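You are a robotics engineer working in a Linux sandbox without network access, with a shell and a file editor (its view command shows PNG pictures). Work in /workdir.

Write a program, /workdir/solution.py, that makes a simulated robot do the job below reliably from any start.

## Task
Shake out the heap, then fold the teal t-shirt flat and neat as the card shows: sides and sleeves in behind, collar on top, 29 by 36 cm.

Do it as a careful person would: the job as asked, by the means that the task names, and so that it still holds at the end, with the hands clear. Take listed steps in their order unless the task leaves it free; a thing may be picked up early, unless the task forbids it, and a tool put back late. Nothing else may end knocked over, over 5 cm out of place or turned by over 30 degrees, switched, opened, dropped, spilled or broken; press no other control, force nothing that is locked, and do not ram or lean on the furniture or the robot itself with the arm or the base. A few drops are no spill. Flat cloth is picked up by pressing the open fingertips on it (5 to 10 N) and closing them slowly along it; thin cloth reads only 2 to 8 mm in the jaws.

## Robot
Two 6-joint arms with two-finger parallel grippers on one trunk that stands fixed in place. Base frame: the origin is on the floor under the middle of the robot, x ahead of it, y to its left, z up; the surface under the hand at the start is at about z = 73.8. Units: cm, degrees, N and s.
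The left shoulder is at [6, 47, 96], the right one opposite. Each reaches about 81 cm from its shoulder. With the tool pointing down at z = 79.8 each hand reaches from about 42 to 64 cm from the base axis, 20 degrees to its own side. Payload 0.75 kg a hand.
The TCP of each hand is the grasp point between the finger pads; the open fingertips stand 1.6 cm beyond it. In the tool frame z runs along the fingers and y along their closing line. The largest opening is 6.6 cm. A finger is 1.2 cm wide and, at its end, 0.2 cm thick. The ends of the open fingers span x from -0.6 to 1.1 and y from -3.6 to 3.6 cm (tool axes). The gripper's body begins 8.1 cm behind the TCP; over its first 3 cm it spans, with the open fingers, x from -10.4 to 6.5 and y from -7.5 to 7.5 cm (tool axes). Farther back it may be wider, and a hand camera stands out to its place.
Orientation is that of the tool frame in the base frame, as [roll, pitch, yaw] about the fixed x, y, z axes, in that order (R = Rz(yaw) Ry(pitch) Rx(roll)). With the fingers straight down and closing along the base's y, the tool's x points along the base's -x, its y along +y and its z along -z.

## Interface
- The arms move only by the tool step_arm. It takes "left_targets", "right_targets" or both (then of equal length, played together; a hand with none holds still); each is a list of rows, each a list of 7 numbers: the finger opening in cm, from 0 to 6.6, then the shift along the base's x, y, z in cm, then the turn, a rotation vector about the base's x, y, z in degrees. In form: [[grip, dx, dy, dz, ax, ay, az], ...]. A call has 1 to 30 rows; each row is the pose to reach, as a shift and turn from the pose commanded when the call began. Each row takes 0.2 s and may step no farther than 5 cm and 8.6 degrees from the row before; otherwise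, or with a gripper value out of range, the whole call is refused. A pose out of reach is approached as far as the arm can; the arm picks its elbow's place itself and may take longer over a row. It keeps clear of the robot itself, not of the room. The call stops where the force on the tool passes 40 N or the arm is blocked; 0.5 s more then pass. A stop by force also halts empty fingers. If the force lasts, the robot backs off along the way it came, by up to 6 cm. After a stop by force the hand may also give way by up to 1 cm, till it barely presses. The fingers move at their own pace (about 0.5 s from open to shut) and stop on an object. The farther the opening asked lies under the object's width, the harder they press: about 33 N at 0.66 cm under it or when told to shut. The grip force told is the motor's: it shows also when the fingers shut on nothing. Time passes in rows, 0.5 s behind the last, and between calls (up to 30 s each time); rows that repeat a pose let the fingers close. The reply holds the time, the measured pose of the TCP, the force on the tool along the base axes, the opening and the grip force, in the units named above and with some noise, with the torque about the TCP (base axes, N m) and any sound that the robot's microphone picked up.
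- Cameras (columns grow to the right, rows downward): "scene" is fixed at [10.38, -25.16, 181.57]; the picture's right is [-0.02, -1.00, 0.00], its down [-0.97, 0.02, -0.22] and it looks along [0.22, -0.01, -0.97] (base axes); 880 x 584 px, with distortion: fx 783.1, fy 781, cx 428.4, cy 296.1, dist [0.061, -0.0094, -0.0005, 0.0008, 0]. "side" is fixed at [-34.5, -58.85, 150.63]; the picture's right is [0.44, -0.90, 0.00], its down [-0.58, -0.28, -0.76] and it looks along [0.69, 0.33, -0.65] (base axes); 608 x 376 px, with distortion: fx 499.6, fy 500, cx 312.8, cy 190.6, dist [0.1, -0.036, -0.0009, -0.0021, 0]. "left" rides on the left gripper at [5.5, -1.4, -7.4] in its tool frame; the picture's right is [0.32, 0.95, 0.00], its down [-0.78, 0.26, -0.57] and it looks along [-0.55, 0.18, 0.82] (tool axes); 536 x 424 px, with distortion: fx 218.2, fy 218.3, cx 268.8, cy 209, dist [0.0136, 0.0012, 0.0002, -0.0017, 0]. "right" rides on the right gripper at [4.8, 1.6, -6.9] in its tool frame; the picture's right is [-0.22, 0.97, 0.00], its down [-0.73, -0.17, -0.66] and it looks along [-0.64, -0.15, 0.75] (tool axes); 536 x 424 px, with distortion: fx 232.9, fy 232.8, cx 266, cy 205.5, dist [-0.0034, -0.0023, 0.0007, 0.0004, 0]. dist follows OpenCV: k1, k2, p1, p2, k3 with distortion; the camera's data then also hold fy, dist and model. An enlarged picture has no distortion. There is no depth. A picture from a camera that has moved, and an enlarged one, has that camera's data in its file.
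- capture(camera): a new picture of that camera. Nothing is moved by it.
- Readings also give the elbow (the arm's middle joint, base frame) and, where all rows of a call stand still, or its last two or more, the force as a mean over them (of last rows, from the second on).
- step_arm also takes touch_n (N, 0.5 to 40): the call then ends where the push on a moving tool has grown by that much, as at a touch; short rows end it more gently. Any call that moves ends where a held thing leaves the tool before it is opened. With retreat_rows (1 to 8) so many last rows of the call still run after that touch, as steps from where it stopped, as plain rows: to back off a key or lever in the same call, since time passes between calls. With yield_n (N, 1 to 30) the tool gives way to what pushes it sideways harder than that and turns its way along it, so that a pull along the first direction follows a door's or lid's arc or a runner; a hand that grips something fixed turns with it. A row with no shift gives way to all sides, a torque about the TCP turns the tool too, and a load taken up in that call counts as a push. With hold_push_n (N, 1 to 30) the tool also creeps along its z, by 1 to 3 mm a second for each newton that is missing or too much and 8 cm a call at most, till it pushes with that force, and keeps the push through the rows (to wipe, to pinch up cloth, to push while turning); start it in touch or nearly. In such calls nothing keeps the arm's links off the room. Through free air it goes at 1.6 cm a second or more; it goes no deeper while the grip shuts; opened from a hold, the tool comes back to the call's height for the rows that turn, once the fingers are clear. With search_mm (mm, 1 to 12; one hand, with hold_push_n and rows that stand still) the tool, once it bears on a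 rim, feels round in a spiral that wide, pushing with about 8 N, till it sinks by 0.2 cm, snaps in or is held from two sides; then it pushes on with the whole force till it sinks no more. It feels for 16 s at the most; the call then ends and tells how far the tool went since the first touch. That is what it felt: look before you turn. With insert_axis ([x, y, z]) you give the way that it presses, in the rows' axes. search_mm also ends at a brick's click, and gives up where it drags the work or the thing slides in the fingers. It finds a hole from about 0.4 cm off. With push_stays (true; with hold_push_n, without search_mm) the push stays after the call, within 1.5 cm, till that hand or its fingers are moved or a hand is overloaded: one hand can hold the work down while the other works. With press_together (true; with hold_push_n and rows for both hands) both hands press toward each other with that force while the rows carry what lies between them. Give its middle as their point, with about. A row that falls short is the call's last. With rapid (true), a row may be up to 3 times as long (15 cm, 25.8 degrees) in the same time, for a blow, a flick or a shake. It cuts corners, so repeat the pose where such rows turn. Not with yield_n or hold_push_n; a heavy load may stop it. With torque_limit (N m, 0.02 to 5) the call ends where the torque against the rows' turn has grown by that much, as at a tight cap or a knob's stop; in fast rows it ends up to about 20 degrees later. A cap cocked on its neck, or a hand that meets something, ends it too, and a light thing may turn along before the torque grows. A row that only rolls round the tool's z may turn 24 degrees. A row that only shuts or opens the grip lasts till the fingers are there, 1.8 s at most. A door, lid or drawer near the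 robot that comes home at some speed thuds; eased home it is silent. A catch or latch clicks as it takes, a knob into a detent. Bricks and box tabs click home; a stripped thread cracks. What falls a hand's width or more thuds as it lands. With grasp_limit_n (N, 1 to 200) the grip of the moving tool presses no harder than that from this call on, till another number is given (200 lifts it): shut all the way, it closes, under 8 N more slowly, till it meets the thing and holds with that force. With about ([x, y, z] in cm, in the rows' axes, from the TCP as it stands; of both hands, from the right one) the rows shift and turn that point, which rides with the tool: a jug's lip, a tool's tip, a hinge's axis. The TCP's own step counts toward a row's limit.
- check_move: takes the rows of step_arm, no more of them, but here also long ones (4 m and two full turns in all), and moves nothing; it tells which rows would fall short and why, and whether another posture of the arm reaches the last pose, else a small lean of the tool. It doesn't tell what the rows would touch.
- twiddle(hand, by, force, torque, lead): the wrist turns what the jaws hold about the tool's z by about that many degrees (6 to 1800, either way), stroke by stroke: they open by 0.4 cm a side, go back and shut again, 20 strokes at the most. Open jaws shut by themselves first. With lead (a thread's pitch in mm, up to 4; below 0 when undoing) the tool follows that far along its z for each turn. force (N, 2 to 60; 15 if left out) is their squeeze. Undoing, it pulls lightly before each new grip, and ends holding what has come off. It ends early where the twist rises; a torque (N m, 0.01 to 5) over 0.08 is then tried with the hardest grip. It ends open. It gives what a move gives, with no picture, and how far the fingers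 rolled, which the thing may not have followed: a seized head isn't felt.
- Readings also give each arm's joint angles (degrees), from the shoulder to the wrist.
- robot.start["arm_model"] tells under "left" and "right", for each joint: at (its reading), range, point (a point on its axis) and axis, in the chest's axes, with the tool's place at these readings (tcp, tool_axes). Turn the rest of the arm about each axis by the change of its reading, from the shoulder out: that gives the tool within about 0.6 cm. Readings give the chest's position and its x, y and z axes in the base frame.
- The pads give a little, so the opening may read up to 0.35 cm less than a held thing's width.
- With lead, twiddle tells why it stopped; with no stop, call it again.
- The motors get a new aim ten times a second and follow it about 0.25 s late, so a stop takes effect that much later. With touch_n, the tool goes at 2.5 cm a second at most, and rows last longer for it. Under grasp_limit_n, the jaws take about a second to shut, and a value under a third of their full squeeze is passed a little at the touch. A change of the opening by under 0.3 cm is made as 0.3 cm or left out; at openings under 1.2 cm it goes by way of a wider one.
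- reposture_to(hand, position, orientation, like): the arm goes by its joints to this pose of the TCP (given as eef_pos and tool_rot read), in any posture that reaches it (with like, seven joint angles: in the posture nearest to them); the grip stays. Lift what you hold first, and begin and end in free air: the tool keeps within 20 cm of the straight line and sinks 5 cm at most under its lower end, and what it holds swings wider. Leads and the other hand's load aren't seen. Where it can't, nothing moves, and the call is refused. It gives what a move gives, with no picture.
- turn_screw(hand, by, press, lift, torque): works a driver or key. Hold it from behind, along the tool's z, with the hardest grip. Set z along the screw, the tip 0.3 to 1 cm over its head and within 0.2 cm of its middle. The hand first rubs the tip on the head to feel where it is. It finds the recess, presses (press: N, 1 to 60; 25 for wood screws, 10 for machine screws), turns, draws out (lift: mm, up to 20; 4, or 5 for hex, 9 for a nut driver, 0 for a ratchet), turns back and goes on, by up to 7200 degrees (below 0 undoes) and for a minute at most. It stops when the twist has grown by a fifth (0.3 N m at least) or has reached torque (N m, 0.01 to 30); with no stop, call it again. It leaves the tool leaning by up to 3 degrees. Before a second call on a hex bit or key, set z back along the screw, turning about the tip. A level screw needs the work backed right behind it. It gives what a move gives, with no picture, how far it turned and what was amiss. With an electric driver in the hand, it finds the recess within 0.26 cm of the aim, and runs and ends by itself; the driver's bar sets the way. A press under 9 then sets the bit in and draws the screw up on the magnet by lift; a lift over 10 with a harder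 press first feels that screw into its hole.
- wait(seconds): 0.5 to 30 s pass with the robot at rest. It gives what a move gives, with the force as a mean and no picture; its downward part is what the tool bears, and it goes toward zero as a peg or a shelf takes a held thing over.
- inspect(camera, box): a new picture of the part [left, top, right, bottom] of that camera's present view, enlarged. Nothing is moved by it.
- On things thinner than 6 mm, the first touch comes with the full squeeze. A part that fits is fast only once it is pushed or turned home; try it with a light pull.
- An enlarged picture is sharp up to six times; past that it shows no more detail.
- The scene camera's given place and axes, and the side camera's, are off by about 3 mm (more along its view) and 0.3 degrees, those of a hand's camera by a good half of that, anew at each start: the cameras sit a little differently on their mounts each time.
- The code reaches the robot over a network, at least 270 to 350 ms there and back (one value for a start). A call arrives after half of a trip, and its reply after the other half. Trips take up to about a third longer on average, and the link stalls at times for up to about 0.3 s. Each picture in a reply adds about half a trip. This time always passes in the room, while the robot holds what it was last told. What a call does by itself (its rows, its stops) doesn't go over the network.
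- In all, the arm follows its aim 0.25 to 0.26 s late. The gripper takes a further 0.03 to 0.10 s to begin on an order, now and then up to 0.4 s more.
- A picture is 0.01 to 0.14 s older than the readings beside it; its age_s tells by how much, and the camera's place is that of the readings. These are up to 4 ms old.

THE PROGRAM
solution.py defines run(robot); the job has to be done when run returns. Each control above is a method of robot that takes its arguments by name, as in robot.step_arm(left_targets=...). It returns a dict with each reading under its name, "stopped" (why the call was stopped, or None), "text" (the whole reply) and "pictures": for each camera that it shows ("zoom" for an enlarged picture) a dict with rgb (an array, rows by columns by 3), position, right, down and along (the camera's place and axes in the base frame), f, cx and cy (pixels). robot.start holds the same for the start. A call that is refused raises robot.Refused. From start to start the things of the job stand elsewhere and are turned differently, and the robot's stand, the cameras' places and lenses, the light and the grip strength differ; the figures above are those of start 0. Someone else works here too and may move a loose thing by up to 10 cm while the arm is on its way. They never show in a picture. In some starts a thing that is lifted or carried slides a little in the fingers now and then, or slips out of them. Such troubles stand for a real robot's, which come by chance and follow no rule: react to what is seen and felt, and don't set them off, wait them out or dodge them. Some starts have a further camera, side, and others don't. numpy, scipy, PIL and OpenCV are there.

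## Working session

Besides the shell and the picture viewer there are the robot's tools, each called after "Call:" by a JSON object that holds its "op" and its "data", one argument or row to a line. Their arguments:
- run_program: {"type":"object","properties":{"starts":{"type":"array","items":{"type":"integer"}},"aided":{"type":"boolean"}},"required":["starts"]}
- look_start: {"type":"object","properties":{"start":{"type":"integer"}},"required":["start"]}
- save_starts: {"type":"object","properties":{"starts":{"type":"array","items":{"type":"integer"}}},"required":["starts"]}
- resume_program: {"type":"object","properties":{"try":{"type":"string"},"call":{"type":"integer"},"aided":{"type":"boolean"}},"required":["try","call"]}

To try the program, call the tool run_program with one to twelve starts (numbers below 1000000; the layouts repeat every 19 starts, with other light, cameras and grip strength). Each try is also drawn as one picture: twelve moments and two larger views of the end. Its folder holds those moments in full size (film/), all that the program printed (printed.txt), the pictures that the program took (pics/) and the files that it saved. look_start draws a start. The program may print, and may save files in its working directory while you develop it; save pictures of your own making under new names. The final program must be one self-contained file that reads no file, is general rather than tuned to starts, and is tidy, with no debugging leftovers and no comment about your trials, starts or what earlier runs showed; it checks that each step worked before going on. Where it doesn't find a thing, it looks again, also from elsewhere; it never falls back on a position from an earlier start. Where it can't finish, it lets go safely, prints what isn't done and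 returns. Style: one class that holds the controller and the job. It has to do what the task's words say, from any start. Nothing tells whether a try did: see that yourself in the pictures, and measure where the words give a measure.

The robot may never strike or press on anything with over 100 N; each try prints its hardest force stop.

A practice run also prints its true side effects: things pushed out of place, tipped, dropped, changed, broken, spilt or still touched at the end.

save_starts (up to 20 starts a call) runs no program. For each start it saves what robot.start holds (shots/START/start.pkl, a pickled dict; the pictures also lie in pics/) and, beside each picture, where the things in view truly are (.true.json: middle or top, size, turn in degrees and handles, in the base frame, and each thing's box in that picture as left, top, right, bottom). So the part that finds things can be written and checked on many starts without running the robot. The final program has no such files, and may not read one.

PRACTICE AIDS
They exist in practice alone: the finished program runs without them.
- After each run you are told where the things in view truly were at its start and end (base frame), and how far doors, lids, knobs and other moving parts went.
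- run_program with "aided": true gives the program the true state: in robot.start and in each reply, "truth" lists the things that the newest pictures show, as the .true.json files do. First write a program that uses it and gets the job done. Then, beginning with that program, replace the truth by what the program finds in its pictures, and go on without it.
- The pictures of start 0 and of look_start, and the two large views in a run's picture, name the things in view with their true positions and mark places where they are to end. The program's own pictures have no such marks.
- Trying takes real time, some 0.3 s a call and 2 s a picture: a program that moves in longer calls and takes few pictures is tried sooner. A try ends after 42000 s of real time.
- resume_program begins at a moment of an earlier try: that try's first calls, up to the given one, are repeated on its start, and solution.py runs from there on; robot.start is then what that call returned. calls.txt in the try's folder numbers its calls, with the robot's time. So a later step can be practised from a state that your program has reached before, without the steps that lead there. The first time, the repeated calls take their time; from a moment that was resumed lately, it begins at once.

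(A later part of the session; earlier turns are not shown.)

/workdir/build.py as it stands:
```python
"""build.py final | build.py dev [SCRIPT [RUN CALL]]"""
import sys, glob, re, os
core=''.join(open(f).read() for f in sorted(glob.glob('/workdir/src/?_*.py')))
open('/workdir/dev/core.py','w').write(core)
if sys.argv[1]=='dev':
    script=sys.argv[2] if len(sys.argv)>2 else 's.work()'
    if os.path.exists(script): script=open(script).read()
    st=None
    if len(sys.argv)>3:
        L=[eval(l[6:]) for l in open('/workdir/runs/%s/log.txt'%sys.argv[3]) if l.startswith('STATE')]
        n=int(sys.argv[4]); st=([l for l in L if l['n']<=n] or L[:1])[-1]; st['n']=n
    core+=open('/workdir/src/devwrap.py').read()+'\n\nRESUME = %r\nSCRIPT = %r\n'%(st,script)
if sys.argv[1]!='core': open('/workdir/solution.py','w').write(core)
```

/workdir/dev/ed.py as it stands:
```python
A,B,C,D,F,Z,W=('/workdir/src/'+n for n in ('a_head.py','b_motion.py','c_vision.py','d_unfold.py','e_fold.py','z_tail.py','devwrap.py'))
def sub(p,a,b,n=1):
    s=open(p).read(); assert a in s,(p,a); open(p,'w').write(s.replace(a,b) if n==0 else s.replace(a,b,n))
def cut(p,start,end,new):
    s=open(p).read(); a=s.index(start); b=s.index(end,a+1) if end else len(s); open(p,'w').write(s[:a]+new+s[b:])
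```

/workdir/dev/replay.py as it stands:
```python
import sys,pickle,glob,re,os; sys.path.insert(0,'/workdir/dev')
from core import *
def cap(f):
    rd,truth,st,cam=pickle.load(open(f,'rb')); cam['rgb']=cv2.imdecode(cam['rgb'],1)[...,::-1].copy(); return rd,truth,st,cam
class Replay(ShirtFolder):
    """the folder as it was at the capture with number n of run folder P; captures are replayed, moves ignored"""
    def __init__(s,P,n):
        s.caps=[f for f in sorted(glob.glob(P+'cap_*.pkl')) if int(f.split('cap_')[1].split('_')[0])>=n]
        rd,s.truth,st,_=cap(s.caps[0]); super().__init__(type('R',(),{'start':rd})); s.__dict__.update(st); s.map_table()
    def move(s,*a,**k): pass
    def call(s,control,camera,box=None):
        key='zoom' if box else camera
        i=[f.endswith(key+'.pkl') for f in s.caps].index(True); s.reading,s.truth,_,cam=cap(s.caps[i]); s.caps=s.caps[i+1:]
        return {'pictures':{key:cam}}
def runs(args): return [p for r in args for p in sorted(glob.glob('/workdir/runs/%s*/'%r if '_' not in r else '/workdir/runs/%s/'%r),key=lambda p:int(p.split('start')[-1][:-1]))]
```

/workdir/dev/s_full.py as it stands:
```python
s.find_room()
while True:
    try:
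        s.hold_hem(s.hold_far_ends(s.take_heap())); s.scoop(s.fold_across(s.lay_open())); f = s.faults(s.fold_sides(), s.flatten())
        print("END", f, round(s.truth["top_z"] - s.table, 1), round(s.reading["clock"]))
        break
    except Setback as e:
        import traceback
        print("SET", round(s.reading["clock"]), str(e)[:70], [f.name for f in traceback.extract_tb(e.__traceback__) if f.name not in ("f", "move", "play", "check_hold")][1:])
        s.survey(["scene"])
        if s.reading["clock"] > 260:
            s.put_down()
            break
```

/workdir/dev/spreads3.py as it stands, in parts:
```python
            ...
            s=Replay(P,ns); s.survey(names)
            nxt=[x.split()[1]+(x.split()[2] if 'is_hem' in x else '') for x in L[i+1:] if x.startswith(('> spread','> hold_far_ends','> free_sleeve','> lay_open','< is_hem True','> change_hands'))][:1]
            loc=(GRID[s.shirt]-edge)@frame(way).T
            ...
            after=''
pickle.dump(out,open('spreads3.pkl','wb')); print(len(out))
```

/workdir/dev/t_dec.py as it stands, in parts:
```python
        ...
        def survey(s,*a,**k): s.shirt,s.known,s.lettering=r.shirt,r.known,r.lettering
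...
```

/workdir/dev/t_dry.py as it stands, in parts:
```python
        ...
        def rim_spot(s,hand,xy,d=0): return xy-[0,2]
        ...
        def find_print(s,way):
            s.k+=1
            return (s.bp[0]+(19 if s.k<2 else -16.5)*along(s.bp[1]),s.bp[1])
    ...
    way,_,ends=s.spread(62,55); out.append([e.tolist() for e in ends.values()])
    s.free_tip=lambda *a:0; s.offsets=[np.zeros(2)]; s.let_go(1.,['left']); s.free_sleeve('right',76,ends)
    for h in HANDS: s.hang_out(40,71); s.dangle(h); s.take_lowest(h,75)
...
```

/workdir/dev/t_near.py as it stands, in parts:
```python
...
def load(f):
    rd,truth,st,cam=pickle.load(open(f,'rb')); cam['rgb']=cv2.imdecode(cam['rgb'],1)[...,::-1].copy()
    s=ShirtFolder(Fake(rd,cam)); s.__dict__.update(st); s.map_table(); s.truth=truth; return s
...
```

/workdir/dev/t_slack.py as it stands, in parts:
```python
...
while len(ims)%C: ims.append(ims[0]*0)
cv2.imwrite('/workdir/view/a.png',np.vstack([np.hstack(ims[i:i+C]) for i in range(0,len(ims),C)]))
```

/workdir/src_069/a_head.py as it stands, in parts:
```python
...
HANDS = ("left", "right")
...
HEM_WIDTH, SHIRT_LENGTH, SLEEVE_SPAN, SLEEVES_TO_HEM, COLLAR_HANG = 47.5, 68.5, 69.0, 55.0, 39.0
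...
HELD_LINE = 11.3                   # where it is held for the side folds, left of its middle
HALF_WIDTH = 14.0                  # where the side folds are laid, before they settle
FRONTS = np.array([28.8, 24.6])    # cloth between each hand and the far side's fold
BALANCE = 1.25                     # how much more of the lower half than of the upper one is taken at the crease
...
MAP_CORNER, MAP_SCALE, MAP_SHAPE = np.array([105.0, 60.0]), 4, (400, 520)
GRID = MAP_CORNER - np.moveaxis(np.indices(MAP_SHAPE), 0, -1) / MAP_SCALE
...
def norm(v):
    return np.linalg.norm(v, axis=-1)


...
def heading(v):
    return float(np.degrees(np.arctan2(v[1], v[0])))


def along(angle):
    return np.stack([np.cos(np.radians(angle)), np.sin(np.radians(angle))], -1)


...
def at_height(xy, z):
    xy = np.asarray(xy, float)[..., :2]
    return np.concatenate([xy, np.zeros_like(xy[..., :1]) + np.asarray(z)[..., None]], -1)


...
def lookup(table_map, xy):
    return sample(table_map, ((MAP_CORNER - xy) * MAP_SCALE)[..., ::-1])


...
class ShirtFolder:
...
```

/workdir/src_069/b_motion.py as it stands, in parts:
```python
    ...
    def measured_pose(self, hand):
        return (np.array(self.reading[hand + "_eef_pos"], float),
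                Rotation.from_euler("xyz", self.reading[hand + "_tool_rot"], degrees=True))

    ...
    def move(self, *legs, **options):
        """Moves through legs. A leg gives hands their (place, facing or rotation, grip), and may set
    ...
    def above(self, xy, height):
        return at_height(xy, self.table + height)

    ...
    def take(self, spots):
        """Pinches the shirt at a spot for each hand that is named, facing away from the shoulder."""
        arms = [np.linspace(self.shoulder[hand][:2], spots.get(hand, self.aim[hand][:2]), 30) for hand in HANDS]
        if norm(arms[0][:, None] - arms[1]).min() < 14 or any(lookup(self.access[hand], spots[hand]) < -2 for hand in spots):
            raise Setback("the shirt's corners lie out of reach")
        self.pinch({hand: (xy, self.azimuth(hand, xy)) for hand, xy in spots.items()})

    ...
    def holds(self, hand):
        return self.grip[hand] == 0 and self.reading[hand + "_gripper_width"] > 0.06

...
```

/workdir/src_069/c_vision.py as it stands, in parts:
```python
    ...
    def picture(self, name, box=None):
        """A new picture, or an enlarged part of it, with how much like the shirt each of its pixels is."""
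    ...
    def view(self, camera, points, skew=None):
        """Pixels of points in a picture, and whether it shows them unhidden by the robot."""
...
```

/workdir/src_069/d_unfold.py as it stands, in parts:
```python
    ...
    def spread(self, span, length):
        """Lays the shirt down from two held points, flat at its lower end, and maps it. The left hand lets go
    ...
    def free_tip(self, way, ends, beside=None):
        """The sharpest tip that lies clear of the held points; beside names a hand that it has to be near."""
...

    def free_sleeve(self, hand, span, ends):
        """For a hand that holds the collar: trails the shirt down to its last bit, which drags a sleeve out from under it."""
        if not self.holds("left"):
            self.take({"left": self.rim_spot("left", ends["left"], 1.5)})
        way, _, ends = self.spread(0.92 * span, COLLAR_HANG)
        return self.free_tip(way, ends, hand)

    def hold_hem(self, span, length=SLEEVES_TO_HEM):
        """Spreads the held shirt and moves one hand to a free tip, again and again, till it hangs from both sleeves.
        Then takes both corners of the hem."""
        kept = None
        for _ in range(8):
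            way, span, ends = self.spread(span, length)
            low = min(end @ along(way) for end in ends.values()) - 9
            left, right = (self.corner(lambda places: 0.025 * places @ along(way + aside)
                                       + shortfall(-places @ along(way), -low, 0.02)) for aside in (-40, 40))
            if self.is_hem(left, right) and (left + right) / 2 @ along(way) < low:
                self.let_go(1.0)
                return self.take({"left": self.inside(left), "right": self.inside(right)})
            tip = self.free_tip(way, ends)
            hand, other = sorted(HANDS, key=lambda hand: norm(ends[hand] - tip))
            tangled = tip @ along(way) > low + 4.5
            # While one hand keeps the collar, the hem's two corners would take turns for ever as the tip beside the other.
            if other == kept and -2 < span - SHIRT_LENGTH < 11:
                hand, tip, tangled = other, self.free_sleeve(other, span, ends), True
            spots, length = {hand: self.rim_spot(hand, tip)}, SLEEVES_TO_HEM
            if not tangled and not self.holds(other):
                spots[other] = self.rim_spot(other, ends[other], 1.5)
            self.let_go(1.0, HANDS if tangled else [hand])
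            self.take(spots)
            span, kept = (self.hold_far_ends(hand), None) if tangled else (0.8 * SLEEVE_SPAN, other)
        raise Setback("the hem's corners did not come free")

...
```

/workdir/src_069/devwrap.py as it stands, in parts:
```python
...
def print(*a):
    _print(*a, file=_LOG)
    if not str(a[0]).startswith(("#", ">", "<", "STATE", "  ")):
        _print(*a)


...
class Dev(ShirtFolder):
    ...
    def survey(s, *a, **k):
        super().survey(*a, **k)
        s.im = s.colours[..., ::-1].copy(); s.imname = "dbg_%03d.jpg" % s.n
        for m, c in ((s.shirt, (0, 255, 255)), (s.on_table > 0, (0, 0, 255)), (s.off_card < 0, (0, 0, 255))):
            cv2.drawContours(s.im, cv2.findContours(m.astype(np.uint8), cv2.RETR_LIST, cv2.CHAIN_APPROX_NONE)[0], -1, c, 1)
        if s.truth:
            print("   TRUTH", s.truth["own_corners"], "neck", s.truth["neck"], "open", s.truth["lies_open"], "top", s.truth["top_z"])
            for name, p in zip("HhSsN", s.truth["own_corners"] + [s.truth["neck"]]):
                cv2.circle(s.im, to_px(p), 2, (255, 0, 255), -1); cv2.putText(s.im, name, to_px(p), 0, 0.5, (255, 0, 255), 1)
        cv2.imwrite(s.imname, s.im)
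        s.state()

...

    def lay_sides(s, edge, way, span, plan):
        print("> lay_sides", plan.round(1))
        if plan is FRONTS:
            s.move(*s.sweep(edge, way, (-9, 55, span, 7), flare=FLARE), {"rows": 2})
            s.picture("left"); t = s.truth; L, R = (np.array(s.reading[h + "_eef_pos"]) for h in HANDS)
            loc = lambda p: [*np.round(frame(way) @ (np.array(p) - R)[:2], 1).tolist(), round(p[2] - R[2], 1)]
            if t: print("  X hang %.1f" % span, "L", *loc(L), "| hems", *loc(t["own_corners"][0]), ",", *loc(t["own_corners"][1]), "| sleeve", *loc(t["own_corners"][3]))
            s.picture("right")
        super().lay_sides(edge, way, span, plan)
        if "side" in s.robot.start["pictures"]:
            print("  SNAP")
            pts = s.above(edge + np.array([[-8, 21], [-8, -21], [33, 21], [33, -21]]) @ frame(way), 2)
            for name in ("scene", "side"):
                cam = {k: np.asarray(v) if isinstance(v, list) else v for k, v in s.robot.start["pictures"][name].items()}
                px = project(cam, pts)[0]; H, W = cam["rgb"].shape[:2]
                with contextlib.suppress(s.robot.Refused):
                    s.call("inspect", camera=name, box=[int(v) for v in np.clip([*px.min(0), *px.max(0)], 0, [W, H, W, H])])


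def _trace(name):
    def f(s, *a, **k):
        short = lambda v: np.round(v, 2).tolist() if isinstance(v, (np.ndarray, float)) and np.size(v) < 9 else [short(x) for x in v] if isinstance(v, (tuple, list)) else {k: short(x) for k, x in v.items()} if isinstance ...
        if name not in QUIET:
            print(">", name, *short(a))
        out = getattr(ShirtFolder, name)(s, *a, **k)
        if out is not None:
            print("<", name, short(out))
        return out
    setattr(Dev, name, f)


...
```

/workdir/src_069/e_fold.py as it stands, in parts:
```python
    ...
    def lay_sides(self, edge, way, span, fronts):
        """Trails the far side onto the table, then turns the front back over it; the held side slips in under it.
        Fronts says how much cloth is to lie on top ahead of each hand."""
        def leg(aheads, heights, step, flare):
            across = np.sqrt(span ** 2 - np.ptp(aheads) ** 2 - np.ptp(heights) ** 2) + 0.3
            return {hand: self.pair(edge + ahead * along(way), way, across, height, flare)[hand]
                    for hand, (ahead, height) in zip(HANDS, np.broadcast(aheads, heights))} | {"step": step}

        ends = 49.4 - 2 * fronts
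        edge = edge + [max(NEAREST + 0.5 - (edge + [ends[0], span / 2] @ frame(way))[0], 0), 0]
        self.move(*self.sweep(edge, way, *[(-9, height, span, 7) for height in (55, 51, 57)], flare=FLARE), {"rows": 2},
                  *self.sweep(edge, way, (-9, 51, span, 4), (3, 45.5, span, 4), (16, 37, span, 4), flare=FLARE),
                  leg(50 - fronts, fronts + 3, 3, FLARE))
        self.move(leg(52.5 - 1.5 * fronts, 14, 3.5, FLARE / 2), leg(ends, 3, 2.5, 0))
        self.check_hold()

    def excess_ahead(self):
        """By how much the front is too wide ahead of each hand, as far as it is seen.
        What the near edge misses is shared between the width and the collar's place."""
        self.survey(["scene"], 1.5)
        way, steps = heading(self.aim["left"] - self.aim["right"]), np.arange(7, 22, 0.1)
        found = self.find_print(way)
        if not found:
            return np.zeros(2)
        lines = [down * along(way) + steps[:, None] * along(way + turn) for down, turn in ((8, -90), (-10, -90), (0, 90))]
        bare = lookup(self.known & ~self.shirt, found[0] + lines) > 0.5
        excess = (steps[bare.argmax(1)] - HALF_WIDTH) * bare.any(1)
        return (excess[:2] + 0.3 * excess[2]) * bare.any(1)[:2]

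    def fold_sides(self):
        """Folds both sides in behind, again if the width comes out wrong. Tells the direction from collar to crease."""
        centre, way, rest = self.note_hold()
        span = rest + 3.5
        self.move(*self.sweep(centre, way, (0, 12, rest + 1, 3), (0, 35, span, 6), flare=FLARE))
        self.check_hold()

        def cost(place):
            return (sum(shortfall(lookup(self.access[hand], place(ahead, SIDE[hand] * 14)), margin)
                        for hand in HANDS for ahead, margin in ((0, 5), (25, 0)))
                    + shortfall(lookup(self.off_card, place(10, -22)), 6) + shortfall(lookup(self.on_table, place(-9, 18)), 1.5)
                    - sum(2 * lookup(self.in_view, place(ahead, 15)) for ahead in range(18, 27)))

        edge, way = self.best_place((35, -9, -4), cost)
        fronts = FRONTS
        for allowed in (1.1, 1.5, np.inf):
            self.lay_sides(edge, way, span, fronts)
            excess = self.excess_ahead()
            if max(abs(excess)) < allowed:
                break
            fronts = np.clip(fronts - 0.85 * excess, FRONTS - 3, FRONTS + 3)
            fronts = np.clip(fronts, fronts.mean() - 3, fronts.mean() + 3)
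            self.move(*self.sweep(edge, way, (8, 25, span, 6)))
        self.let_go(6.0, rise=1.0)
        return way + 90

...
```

```bash
cd /workdir; python3 - <<'E'
import sys; sys.path.insert(0,'dev')
from ed import *
sub(A,"FRONTS = np.array([28.8, 24.6])","FRONTS = np.array([28.8, 23.9])")
sub(F,"ends = 49.4 - 2 * fronts","ends = np.array([49.4, 48.5]) - 2 * fronts")
sub(F,'''    def excess_ahead(self):''','''    def draw_smooth(self):
        """Draws the right hand back till the front has no slack left beside the collar."""
        self.survey(["scene"], 1.5)
        way = heading(self.aim["left"] - self.aim["right"])
        found = self.find_print(way)
        if found:
            held = (self.measured_pose("right")[0][:2] - np.mean(self.offsets, 0) - found[0]) @ along(found[1] + 90)
            back = at_height(np.clip(HELD_LINE - 0.6 - held, 0, 3) * along(way + 90), 0)
            self.move({"right": (self.aim["right"] + back, self.turn["right"]), "step": 0.8}, {"rows": 1})

    def excess_ahead(self):''')
sub(F,'''            excess = self.excess_ahead()
''','''            self.draw_smooth()
            excess = self.excess_ahead()
''')
cut(D,"    def free_sleeve(","    def hold_hem(",'''    def drag_out_tip(self, span, ends, beside=None):
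        """Trails a shirt that hangs short down to its last bit, which drags its tips out from under it. Tells one of them."""
        if not self.holds("left"):
            self.take({"left": self.rim_spot("left", ends["left"], 1.5)})
        way, _, ends = self.spread(0.92 * span, COLLAR_HANG)
        return self.free_tip(way, ends, beside)

''')
sub(D,'''            tip = self.free_tip(way, ends)
            hand, other = sorted(HANDS, key=lambda hand: norm(ends[hand] - tip))
            tangled = tip @ along(way) > low + 4.5
''','''            tip, tangled = self.free_tip(way, ends), False
            if tip @ along(way) > low + 4.5 or max(lookup(self.access[hand], tip) for hand in HANDS) < 1:
                tip = self.drag_out_tip(span, ends)
                tangled = tip @ along(way) > low - 1
            hand, other = sorted(HANDS, key=lambda hand: norm(ends[hand] - tip))
''')
sub(D,"self.free_sleeve(other, span, ends)","self.drag_out_tip(span, ends, other)")
cut(W,"    def lay_sides(s,","\n\ndef _trace",'''    def lay_sides(s, edge, way, span, plan):
        print("> lay_sides", plan.round(1))
        super().lay_sides(edge, way, span, plan)

    def draw_smooth(s):
        print("> draw_smooth"); s.picture("right"); s.picture("left"); a = s.aim["right"]
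        super().draw_smooth()
        print("< draw_smooth %.1f" % norm(s.aim["right"] - a)); s.picture("right"); s.picture("left")
''')
sub(W,"< 8300","< 7800")
E
sed -i "s/s.free_sleeve('right',76,ends)/s.drag_out_tip(76,ends,'right')/" dev/t_dry.py
python3 build.py dev dev/s_full.py; cd dev; timeout 500 python3 t_dry.py 2>&1 | tail -12 | cut -c1-200; python3 t_dec.py 2>&1 | tail -12
```

```text
63 [[34.0, -9.0, 82.0], [34.0, 9.0, 82.0], [34.0, -9.0, 82.0], ([38.0, -1.0], -12.0), [[70.25, 32.0], [62.25, -38.0]], ([38.0, -1.0], -12.0), ([38.0, -1.0], -12.0), ([38.0, -1.0], -12.0), ([38.0, -1.0
1 [[34.0, -9.0, 82.0], [34.0, 9.0, 82.0], [34.0, -9.0, 82.0], ([37.0, -5.0], -4.0), [[70.25, 32.0], [67.75, -24.0]], ([37.0, -5.0], -4.0), ([37.0, -5.0], -4.0), ([37.0, -5.0], -4.0), ([37.0, -5.0], -4
13 [[34.0, -9.0, 82.0], [36.0, 7.0, 80.0], [34.0, -9.0, 82.0], ([38.0, -10.0], -6.0), [[69.25, 28.25], [63.5, -40.75]], ([38.0, -10.0], -6.0), ([38.0, -10.0], -6.0), ([38.0, -10.0], -6.0), ([38.0, -10
15 [[34.0, -9.0, 82.0], [36.0, 6.0, 79.0], [34.0, -9.0, 82.0], ([39.0, -12.0], -4.0), [[69.25, 28.25], [66.25, -40.0]], ([39.0, -12.0], -4.0), ([39.0, -12.0], -4.0), ([39.0, -12.0], -4.0), ([39.0, -12
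5 [[34.0, -9.0, 82.0], [34.0, 8.0, 82.0], [34.0, -9.0, 82.0], ([38.0, -7.0], -2.0), [[70.25, 32.0], [70.0, -33.75]], ([38.0, -7.0], -2.0), ([38.0, -7.0], -2.0), ([38.0, -7.0], -2.0), ([38.0, -7.0], -2
9 [[34.0, -9.0, 82.0], [34.0, 9.0, 82.0], [34.0, -9.0, 82.0], ([39.0, -4.0], -6.0), [[70.25, 32.0], [66.0, -36.5]], ([39.0, -4.0], -6.0), ([39.0, -4.0], -6.0), ([39.0, -4.0], -6.0), ([39.0, -4.0], -6.
35 [[34.0, -9.0, 82.0], [37.0, 7.0, 79.0], [34.0, -9.0, 82.0], ([40.0, -9.0], -6.0), [[69.75, 30.0], [69.5, -29.25]], ([40.0, -9.0], -6.0), ([40.0, -9.0], -6.0), ([40.0, -9.0], -6.0), ([40.0, -9.0], -
0 [[34.0, -9.0, 82.0], [38.0, 5.0, 77.0], [34.0, -9.0, 82.0], ([40.0, -12.0], -6.0), [[69.0, 27.5], [66.5, -41.75]], ([40.0, -12.0], -6.0), ([40.0, -12.0], -6.0), ([40.0, -12.0], -6.0), ([40.0, -12.0]
76 StopIteration()
77 Setback("the shirt's corners lie out of reach")
78 StopIteration()
79 StopIteration()
80 StopIteration()
81 StopIteration()
82 StopIteration()
83 StopIteration()
85 StopIteration()
87 StopIteration()
```

```bash
cd /workdir/dev; python3 - <<'E'
from replay import *
D=pickle.load(open('spreads3.pkl','rb')); ims=[]
px=lambda xy: tuple(int(round(v)) for v in ((MAP_CORNER - np.asarray(xy)[:2]) * MAP_SCALE)[::-1])
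for d in D:
    s=ShirtFolder.__new__(ShirtFolder); s.shirt,s.known,s.access=d['shirt'],d['known'],d['access']; way=d['way']; ends={h:np.array(v) for h,v in d['ends'].items()}
    if d['nxt']==['is_hemTrue']: continue
    tip=s.free_tip(way,ends); low=min(e@along(way) for e in ends.values())-9; acc=[float(lookup(s.access[h],tip)) for h in HANDS]
    trig=tip@along(way)>low+4.5 or max(acc)<1
    print(d['name'],d['length'],'%.1f'%(tip@along(way)-low),np.round(acc),min(HANDS,key=lambda h:norm(ends[h]-tip)),trig)
    if trig or d['length']<50:
        v=d['colours'][...,::-1].copy(); cv2.circle(v,px(tip),5,(255,255,255),2)
        for nm,p in zip('HhSsN',d['truth']['own_corners']+[d['truth']['neck']]): cv2.putText(v,nm,px(p),0,.5,(255,0,255),1)
        cv2.putText(v,d['name'],(75,90),0,.6,(0,255,255),2); ims.append(v[70:320,70:430])
while len(ims)%4: ims.append(ims[0]*0)
cv2.imwrite('/workdir/view/a.png',np.vstack([np.hstack(ims[i:i+4]) for i in range(0,len(ims),4)]))
E
```

```text
064_76:63 55.0 -10.5 [10.  7.] left False
064_77:51 55.0 1.1 [ 3. -6.] left False
064_78:75 55.0 -7.1 [8. 2.] left False
064_79:46 55.0 -14.9 [-8. 17.] right False
064_80:47 55.0 0.4 [-19.  14.] right False
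064_81:62 55.0 -0.8 [ 6. -4.] left False
064_82:51 55.0 2.7 [-8.  8.] right False
064_83:62 55.0 -8.7 [11. -1.] left False
064_85:53 55.0 5.2 [  7. -29.] left True
064_87:59 55.0 4.4 [-23.  13.] right False
065_76:55 55.0 5.3 [  7. -17.] left True
065_76:85 55.0 0.2 [-20.  10.] right False
065_77:52 55.0 -7.3 [15. -7.] left False
065_79:48 55.0 -11.6 [-11.  16.] right False
065_80:47 55.0 -0.4 [-21.  12.] right False
065_81:50 55.0 -12.0 [13.  5.] left False
065_82:51 55.0 1.8 [0. 8.] right False
065_83:51 55.0 -10.6 [13. -0.] left False
065_85:64 55.0 -10.3 [12.  4.] left False
065_87:60 55.0 -0.1 [-5.  7.] right False
065_87:77 55.0 -29.0 [-2.  1.] right False
065_87:97 55.0 -3.1 [ 5. -1.] left False
065_88:75 55.0 2.2 [ 2. -7.] left False
065_88:90 55.0 -21.8 [-1. 12.] right False
068_89:82 55.0 -4.2 [ 8. -1.] left False
068_90:62 55.0 -11.1 [-11.  13.] right False
068_93:54 55.0 -2.8 [-18.   6.] right False
068_94:48 55.0 -4.0 [-15.  12.] right False
068_96:49 55.0 -8.0 [14. -3.] left False
068_96:117 55.0 -4.2 [12. -6.] left False
068_96:136 55.0 -5.2 [ 11. -13.] left False
068_96:142 39.0 -22.8 [-0. -3.] left True
068_96:169 55.0 -5.0 [-12.   8.] right False
068_96:185 55.0 -3.0 [-15.   6.] right False
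068_96:192 39.0 -19.2 [-11.   8.] right False
068_96:223 55.0 -8.8 [-9. 10.] right False
068_98:48 55.0 -2.1 [-15.  16.] right False
068_99:61 55.0 -11.6 [-13.  13.] right False
```

View /workdir/view/a.png

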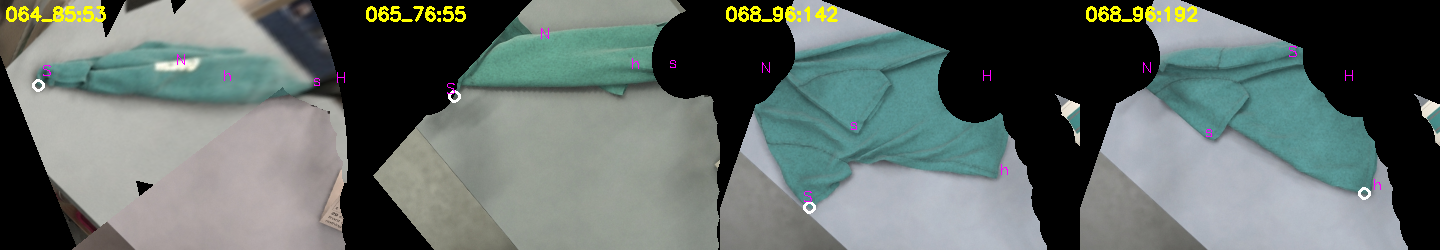

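Call:
{"op": "run_program", "data": {
  "starts": [106,108,109,111,113,114,120,122,139],
  "aided": true
}}

```text
start 106: the program ran to its end; ended at 514 s after 246 calls; force stops 0; side effects: none; picture: runs/070_start106/film.png
truly, at the start (base frame, cm): teal t-shirt middle [36.4, -8.0, 80.0], its own corners (two of the hem, then the upper outer ends) [[39.0, -16.8, 74.8], [38.7, -13.7, 74.8], [45.9, -11.4, 77.2], [44.7, -11.1, 74.7]], the middle of its top edge [35.2, -5.2, 83.4], 10% lying open
truly, at the end (base frame, cm): teal t-shirt middle [37.8, -5.7, 75.9], its own corners (two of the hem, then the upper outer ends) [[39.7, -18.2, 74.8], [37.2, -15.7, 75.3], [42.5, -8.5, 76.6], [35.9, -13.8, 74.7]], the middle of its top edge [41.8, -23.8, 75.2], 29% lying open; folding card middle [31.0, -59.3, 84.4], turned -139.0 degrees
END [] 4.1 512

start 108: the program ran to its end; ended at 379 s after 186 calls; force stops 0; side effects: none; picture: runs/070_start108/film.png
truly, at the start (base frame, cm): teal t-shirt middle [34.3, -8.3, 80.3], its own corners (two of the hem, then the upper outer ends) [[31.8, 0.6, 75.1], [32.1, -2.5, 75.1], [24.8, -4.8, 77.5], [26.1, -5.1, 75.1]], the middle of its top edge [35.5, -11.1, 83.7], 10% lying open
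truly, at the end (base frame, cm): teal t-shirt middle [44.3, -11.3, 76.2], its own corners (two of the hem, then the upper outer ends) [[43.7, -17.5, 75.7], [43.5, -17.4, 75.8], [45.1, -15.1, 76.3], [42.6, -17.2, 75.1]], the middle of its top edge [39.1, -29.8, 76.9], 32% lying open; folding card middle [36.1, -62.9, 84.8], turned -137.0 degrees
END ['it is 31.5 cm wide', 'it is 38.5 cm long'] 4.0 377

start 109: the program ran to its end; ended at 400 s after 190 calls; force stops 0; side effects: none; picture: runs/070_start109/film.png
truly, at the start (base frame, cm): teal t-shirt middle [38.4, -1.0, 79.4], its own corners (two of the hem, then the upper outer ends) [[30.8, 4.6, 75.4], [40.4, -0.3, 75.2], [24.0, -5.0, 76.2], [37.2, 8.0, 75.1]], the middle of its top edge [44.4, -10.7, 75.5], 12% lying open
truly, at the end (base frame, cm): teal t-shirt middle [39.9, -10.7, 76.3], its own corners (two of the hem, then the upper outer ends) [[42.1, -23.1, 75.2], [38.5, -23.9, 75.2], [45.1, -16.3, 76.7], [39.9, -16.8, 75.6]], the middle of its top edge [41.6, -28.5, 75.2], 28% lying open; folding card middle [43.4, -62.0, 84.8], turned -129.0 degrees
END [] 3.7 398

start 111: the program ran to its end; ended at 379 s after 165 calls; force stops 0; side effects: none; picture: runs/070_start111/film.png
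truly, at the start (base frame, cm): teal t-shirt middle [38.8, -6.5, 77.5], its own corners (two of the hem, then the upper outer ends) [[31.6, -0.4, 73.5], [40.9, -5.9, 73.2], [24.2, -9.6, 74.2], [38.2, 2.6, 73.2]], the middle of its top edge [44.3, -16.5, 73.5], 12% lying open; folding card middle [43.4, -54.9, 82.9], turned -156.0 degrees
truly, at the end (base frame, cm): teal t-shirt middle [63.7, -1.9, 74.0], its own corners (two of the hem, then the upper outer ends) [[66.7, -27.7, 73.8], [44.7, -26.6, 74.3], [45.8, 13.6, 73.2], [57.2, 3.7, 74.3]], the middle of its top edge [63.3, 22.6, 73.8], 51% lying open; folding card middle [44.2, -56.4, 82.9], turned -160.0 degrees
SET 375 the right hand has no cloth in it ['hold_hem', 'take', 'pinch']

start 113: the program ran to its end; ended at 288 s after 143 calls; force stops 0; side effects: none; picture: runs/070_start113/film.png
truly, at the start (base frame, cm): teal t-shirt middle [38.6, -6.7, 79.1], its own corners (two of the hem, then the upper outer ends) [[32.0, 0.0, 75.1], [40.8, -6.3, 74.9], [23.9, -8.6, 75.9], [38.8, 2.4, 74.8]], the middle of its top edge [43.2, -17.1, 75.2], 12% lying open; folding card middle [40.8, -60.4, 84.5], turned -145.0 degrees
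truly, at the end (base frame, cm): teal t-shirt middle [39.1, -8.2, 76.0], its own corners (two of the hem, then the upper outer ends) [[39.4, -17.3, 75.2], [39.0, -22.3, 74.9], [44.0, -12.9, 75.6], [36.7, -17.1, 74.8]], the middle of its top edge [45.0, -25.9, 74.9], 29% lying open; folding card middle [40.8, -60.4, 84.5], turned -145.0 degrees
END ['it is 38.4 cm long'] 3.6 286

start 114: the program ran to its end; ended at 597 s after 276 calls; force stops 0; side effects: crew shirt is still touched; picture: runs/070_start114/film.png
truly, at the start (base frame, cm): teal t-shirt middle [35.5, -13.3, 79.2], its own corners (two of the hem, then the upper outer ends) [[42.1, -20.0, 75.2], [33.3, -13.7, 75.0], [50.2, -11.4, 76.0], [35.3, -22.4, 74.9]], the middle of its top edge [30.8, -2.9, 75.3], 12% lying open; folding card middle [37.9, -62.9, 84.6], turned -141.0 degrees
truly, at the end (base frame, cm): teal t-shirt middle [41.7, 2.0, 121.3], its own corners (two of the hem, then the upper outer ends) [[49.3, -1.2, 91.8], [38.4, -1.6, 85.0], [35.6, 2.1, 111.6], [35.3, 0.6, 128.0]], the middle of its top edge [41.6, 2.1, 149.8], 7% lying open
EXC AssertionError('out of real time') ['lay_open', 'hold_hem', 'hold_far_ends', 'dangle', 'picture', 'call']

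start 120: the program ran to its end; ended at 377 s after 185 calls; force stops 0; side effects: none; picture: runs/070_start120/film.png
truly, at the start (base frame, cm): teal t-shirt middle [36.5, -3.2, 78.9], its own corners (two of the hem, then the upper outer ends) [[29.5, 3.0, 74.9], [38.6, -2.7, 74.7], [21.9, -6.1, 75.7], [36.1, 5.9, 74.7]], the middle of its top edge [41.8, -13.4, 75.0], 12% lying open; folding card middle [35.0, -49.8, 84.4], turned -118.0 degrees
truly, at the end (base frame, cm): teal t-shirt middle [44.5, -9.1, 76.0], its own corners (two of the hem, then the upper outer ends) [[41.4, -17.9, 74.7], [47.8, -15.8, 76.2], [51.9, -13.7, 75.7], [44.6, -17.3, 74.7]], the middle of its top edge [47.3, -26.9, 74.7], 27% lying open; folding card middle [35.1, -50.0, 84.4], turned -119.0 degrees
END ['its collar is 3.6 cm off the middle', 'its collar is crumpled'] 4.1 375

start 122: the program ran to its end; ended at 468 s after 206 calls; force stops 0; side effects: none; picture: runs/070_start122/film.png
truly, at the start (base frame, cm): teal t-shirt middle [36.6, -7.2, 78.0], its own corners (two of the hem, then the upper outer ends) [[29.8, -0.7, 74.0], [38.7, -6.8, 73.8], [21.9, -9.5, 74.8], [36.6, 1.9, 73.8]], the middle of its top edge [41.4, -17.6, 74.1], 12% lying open; folding card middle [32.0, -56.7, 83.5], turned -118.0 degrees
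truly, at the end (base frame, cm): teal t-shirt middle [46.7, -6.1, 77.8], its own corners (two of the hem, then the upper outer ends) [[61.5, -3.8, 74.6], [39.2, -7.3, 76.4], [42.4, -8.0, 83.6], [43.5, -9.8, 73.8]], the middle of its top edge [42.8, -8.6, 76.9], 14% lying open; folding card middle [32.7, -56.8, 83.5], turned -120.0 degrees
SET 454 the hem's corners did not come free ['hold_hem']

start 139: the program ran to its end; ended at 671 s after 301 calls; force stops 0; side effects: crew shirt is still touched; picture: runs/070_start139/film.png
truly, at the start (base frame, cm): teal t-shirt middle [36.5, -3.2, 79.3], its own corners (two of the hem, then the upper outer ends) [[29.5, 3.0, 75.3], [38.6, -2.7, 75.0], [21.9, -6.1, 76.0], [36.1, 5.9, 75.0]], the middle of its top edge [41.8, -13.4, 75.3], 12% lying open; folding card middle [35.0, -49.8, 84.7], turned -118.0 degrees
truly, at the end (base frame, cm): teal t-shirt middle [51.8, -2.0, 75.8], its own corners (two of the hem, then the upper outer ends) [[49.4, -28.6, 75.0], [39.7, 13.5, 75.0], [43.2, 26.4, 75.0], [50.0, -27.0, 75.4]], the middle of its top edge [32.8, -5.5, 75.0], 49% lying open
EXC AssertionError('out of real time') ['fold_across', 'let_go', 'move', 'play', 'call']
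```

```bash
cd /workdir; cp dev/final_069.py solution.py; cd dev; cp spreads3.pkl spreads3_old.pkl; sed -i "s/'> free_sleeve',/'> free_sleeve','> drag_out_tip',/" spreads3.py; python3 spreads3.py 070; cat > spv3.py <<'E'
from replay import *
D=pickle.load(open('spreads3.pkl','rb')); ims=[]
for d in D:
    r,n=d['name'].split(':')
    if r.split('_')[1] not in sys.argv[1:]: continue
    P='/workdir/runs/%s/'%r.replace('_','_start'); f=[P+'dbg_%03d.jpg'%k for k in (int(n)+1,int(n)) if os.path.exists(P+'dbg_%03d.jpg'%k)][0]
    v=cv2.imread(f); cv2.putText(v,'%s %d'%(d['name'],d['length']),(75,90),0,.6,(0,255,255),2); ims.append(v[70:350,70:430])
while len(ims)%5: ims.append(ims[0]*0)
cv2.imwrite('/workdir/view/a.png',np.vstack([np.hstack(ims[i:i+5]) for i in range(0,len(ims),5)]))
E
python3 spv3.py 111 114 122 139
```

```text
070_106:74 far 55.0 H4       S3       span 82 way -2.0 ends [29, 30] nearest [11. 13.] ['spread']
070_106:91     55.0 s2       S3       span 76 way -2.0 ends [29, 31] nearest [ 1. 19.] ['is_hemTrue']
070_106:161     59.0 S8       s8       span 44 way -2.0 ends [25, 33] nearest [-1.  4.] ['is_hemTrue']
070_108:47 far 55.0 h4       s2       span 84 way -4.0 ends [29, 30] nearest [15. 23.] ['spread']
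070_108:67     55.0 S2       s2       span 83 way -4.0 ends [29, 30] nearest [1. 8.] ['is_hemTrue']
070_109:47 far 55.0 s3H4     h3S7     span 72 way -2.0 ends [31, 33] nearest [  3. -13.] ['spread']
070_109:64     55.0 s3H4     S3       span 76 way -2.0 ends [31, 33] nearest [ 1. 16.] ['is_hemTrue']
070_111:52 far 55.0 s1H7     h4       span 79 way -6.0 ends [26, 31] nearest [15. -2.] ['spread']
070_111:70     55.0 N6       h4       span 71 way -6.0 ends [25, 31] nearest [15. 24.] ['drag_out_tip']
070_111:77     39.0 N6       h4       span 70 way -6.0 ends [25, 31] nearest [-7. 26.] ['hold_far_ends']
070_111:116 far 55.0 S4N8     H3       span 84 way -6.0 ends [26, 31] nearest [16. 11.] ['spread']
070_111:133     55.0 N7       H3       span 76 way -6.0 ends [25, 31] nearest [18. 27.] ['drag_out_tip']
070_111:140     39.0 N7       H3       span 76 way -6.0 ends [25, 31] nearest [ 2. 20.] []
070_113:48 far 55.0 S3       s3       span 76 way -4.0 ends [27, 34] nearest [ 0. 12.] ['is_hemTrue']
070_114:54 far 55.0 S2N6     H1       span 77 way -6.0 ends [25, 32] nearest [21. 18.] ['drag_out_tip']
070_114:61     39.0 S2N6     H1       span 77 way -6.0 ends [25, 32] nearest [ 20. -10.] ['hold_far_ends']
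070_114:136 far 55.0 N4       h3H3     span 72 way -6.0 ends [25, 33] nearest [15. 18.] ['spread']
070_114:155     55.0 s10      h3H3     span 76 way -6.0 ends [25, 32] nearest [15.  6.] ['spread']
070_114:171     55.0 s10      S1       span 71 way -6.0 ends [25, 33] nearest [ 7. 14.] ['is_hemTrue']
070_114:241     59.0 S10      s4       span 62 way -6.0 ends [24, 35] nearest [ 10. -13.] ['spread']
070_114:260     55.0 S10      H2       span 76 way -6.0 ends [25, 32] nearest [16.  3.] ['drag_out_tip']
070_114:267     39.0 S10      H2       span 76 way -6.0 ends [25, 32] nearest [-3. -8.] ['hold_far_ends']
070_120:49 far 55.0 s2H5     h3S6     span 72 way -12.0 ends [23, 34] nearest [  6. -11.] ['spread']
070_120:66     55.0 s2H5     S3       span 76 way -12.0 ends [23, 33] nearest [ 6. -5.] ['is_hemTrue']
070_122:49 far 55.0 S2h3     s5       span 66 way -14.0 ends [22, 35] nearest [16.  9.] ['spread']
070_122:64     55.0 H2       s5       span 65 way -14.0 ends [22, 36] nearest [  3. -11.] ['spread']
070_122:83     55.0 H2       S11      span 76 way -14.0 ends [23, 34] nearest [15. 10.] ['spread']
070_122:100     55.0 s2       S11      span 65 way -14.0 ends [22, 36] nearest [11. 15.] ['spread']
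070_122:117     55.0 H3       S11      span 76 way -14.0 ends [23, 34] nearest [14.  8.] ['drag_out_tip']
070_122:124     39.0 H3       S11      span 76 way -14.0 ends [23, 34] nearest [-2.  7.] ['hold_far_ends']
070_122:154 far 55.0 h2       N12      span 82 way -14.0 ends [23, 32] nearest [23.  3.] ['drag_out_tip']
070_122:161     39.0 h2       N12      span 82 way -14.0 ends [23, 32] nearest [2. 3.] ['spread']
070_122:178     55.0 H2       N12      span 65 way -14.0 ends [22, 36] nearest [15. 27.] ['spread']
070_122:195     55.0 h5       N12      span 76 way -14.0 ends [23, 34] nearest [17. -1.] []
070_139:74 far 55.0 h3       N1S6     span 73 way -12.0 ends [24, 34] nearest [ 21. -14.] ['drag_out_tip']
070_139:91     39.0 h3       N1S6     span 79 way -12.0 ends [24, 33] nearest [-3. 24.] ['spread']
070_139:113     55.0 H2       N1S6     span 83 way -12.0 ends [24, 32] nearest [21. 15.] ['drag_out_tip']
070_139:131     39.0 H1       N1S6     span 83 way -12.0 ends [24, 32] nearest [ 4. 14.] ['spread']
070_139:152     55.0 h4       N1S6     span 71 way -12.0 ends [24, 36] nearest [13. 23.] ['drag_out_tip']
070_139:168     39.0 h4       N1S6     span 70 way -12.0 ends [24, 36] nearest [-1. 23.] ['hold_far_ends']
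070_139:244 far 55.0 s2       S3       span 75 way -12.0 ends [24, 34] nearest [0. 8.] ['is_hemTrue']
41
```

View /workdir/view/a.png

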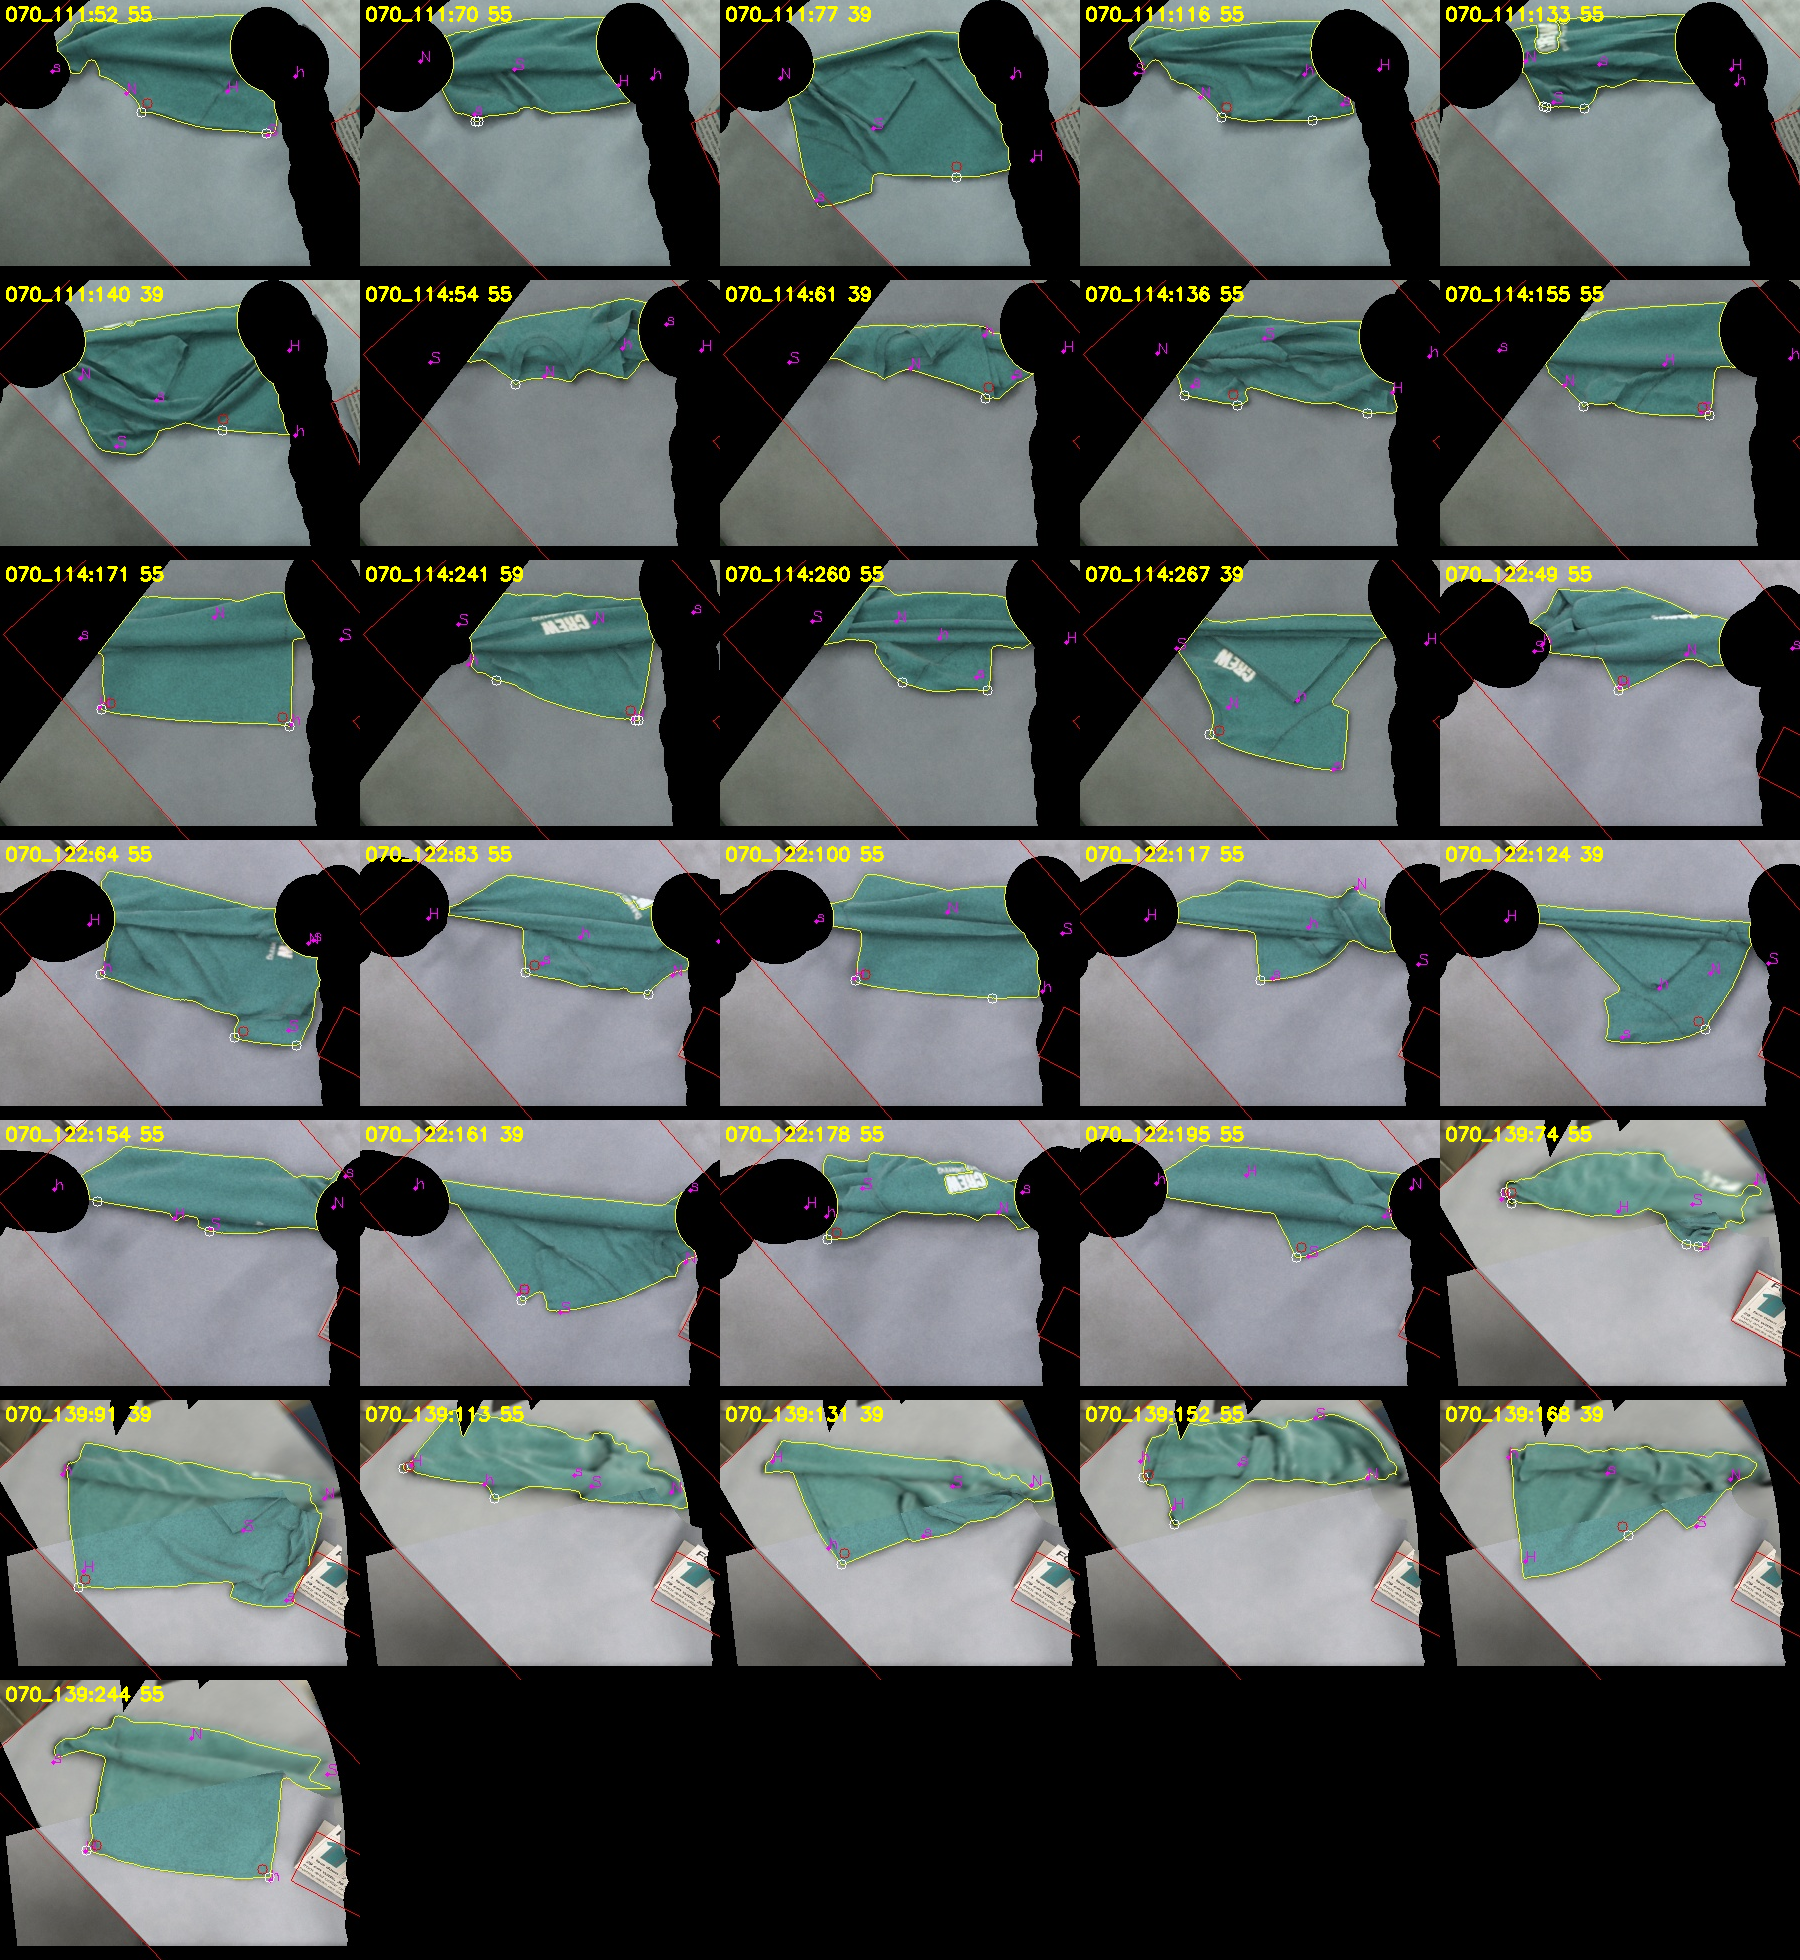

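```bash
cd /workdir/dev; cat > t_mask.py <<'E'
from replay import *
ims=[]
for a in sys.argv[1:]:
    r,n=a.split(':'); P='/workdir/runs/%s/'%r.replace('_','_start'); s=Replay(P,int(n)); cam=s.picture('scene'); px,seen=s.view(cam,s.above(GRID,.6))
    v=cv2.remap(cam['rgb'][...,::-1].copy(),px.astype(np.float32),None,cv2.INTER_LINEAR)
    v=cv2.resize(v,None,fx=1.5,fy=1.5); m=cv2.resize(seen.astype(np.uint8),None,fx=1.5,fy=1.5)
    cv2.drawContours(v,cv2.findContours(m,cv2.RETR_LIST,cv2.CHAIN_APPROX_NONE)[0],-1,(0,255,255),1)
    v=v[110:520,60:750].copy(); cv2.putText(v,a,(5,20),0,.6,(0,255,255),2); ims.append(v)
while len(ims)%3: ims.append(ims[0]*0)
cv2.imwrite('/workdir/view/a.png',np.vstack([np.hstack(ims[i:i+3]) for i in range(0,len(ims),3)]))
E
python3 t_mask.py 070_111:52 070_111:116 070_122:100 070_114:241 070_122:83 070_106:74 070_108:47 070_120:49 070_109:47
```

```text
(no output)
```

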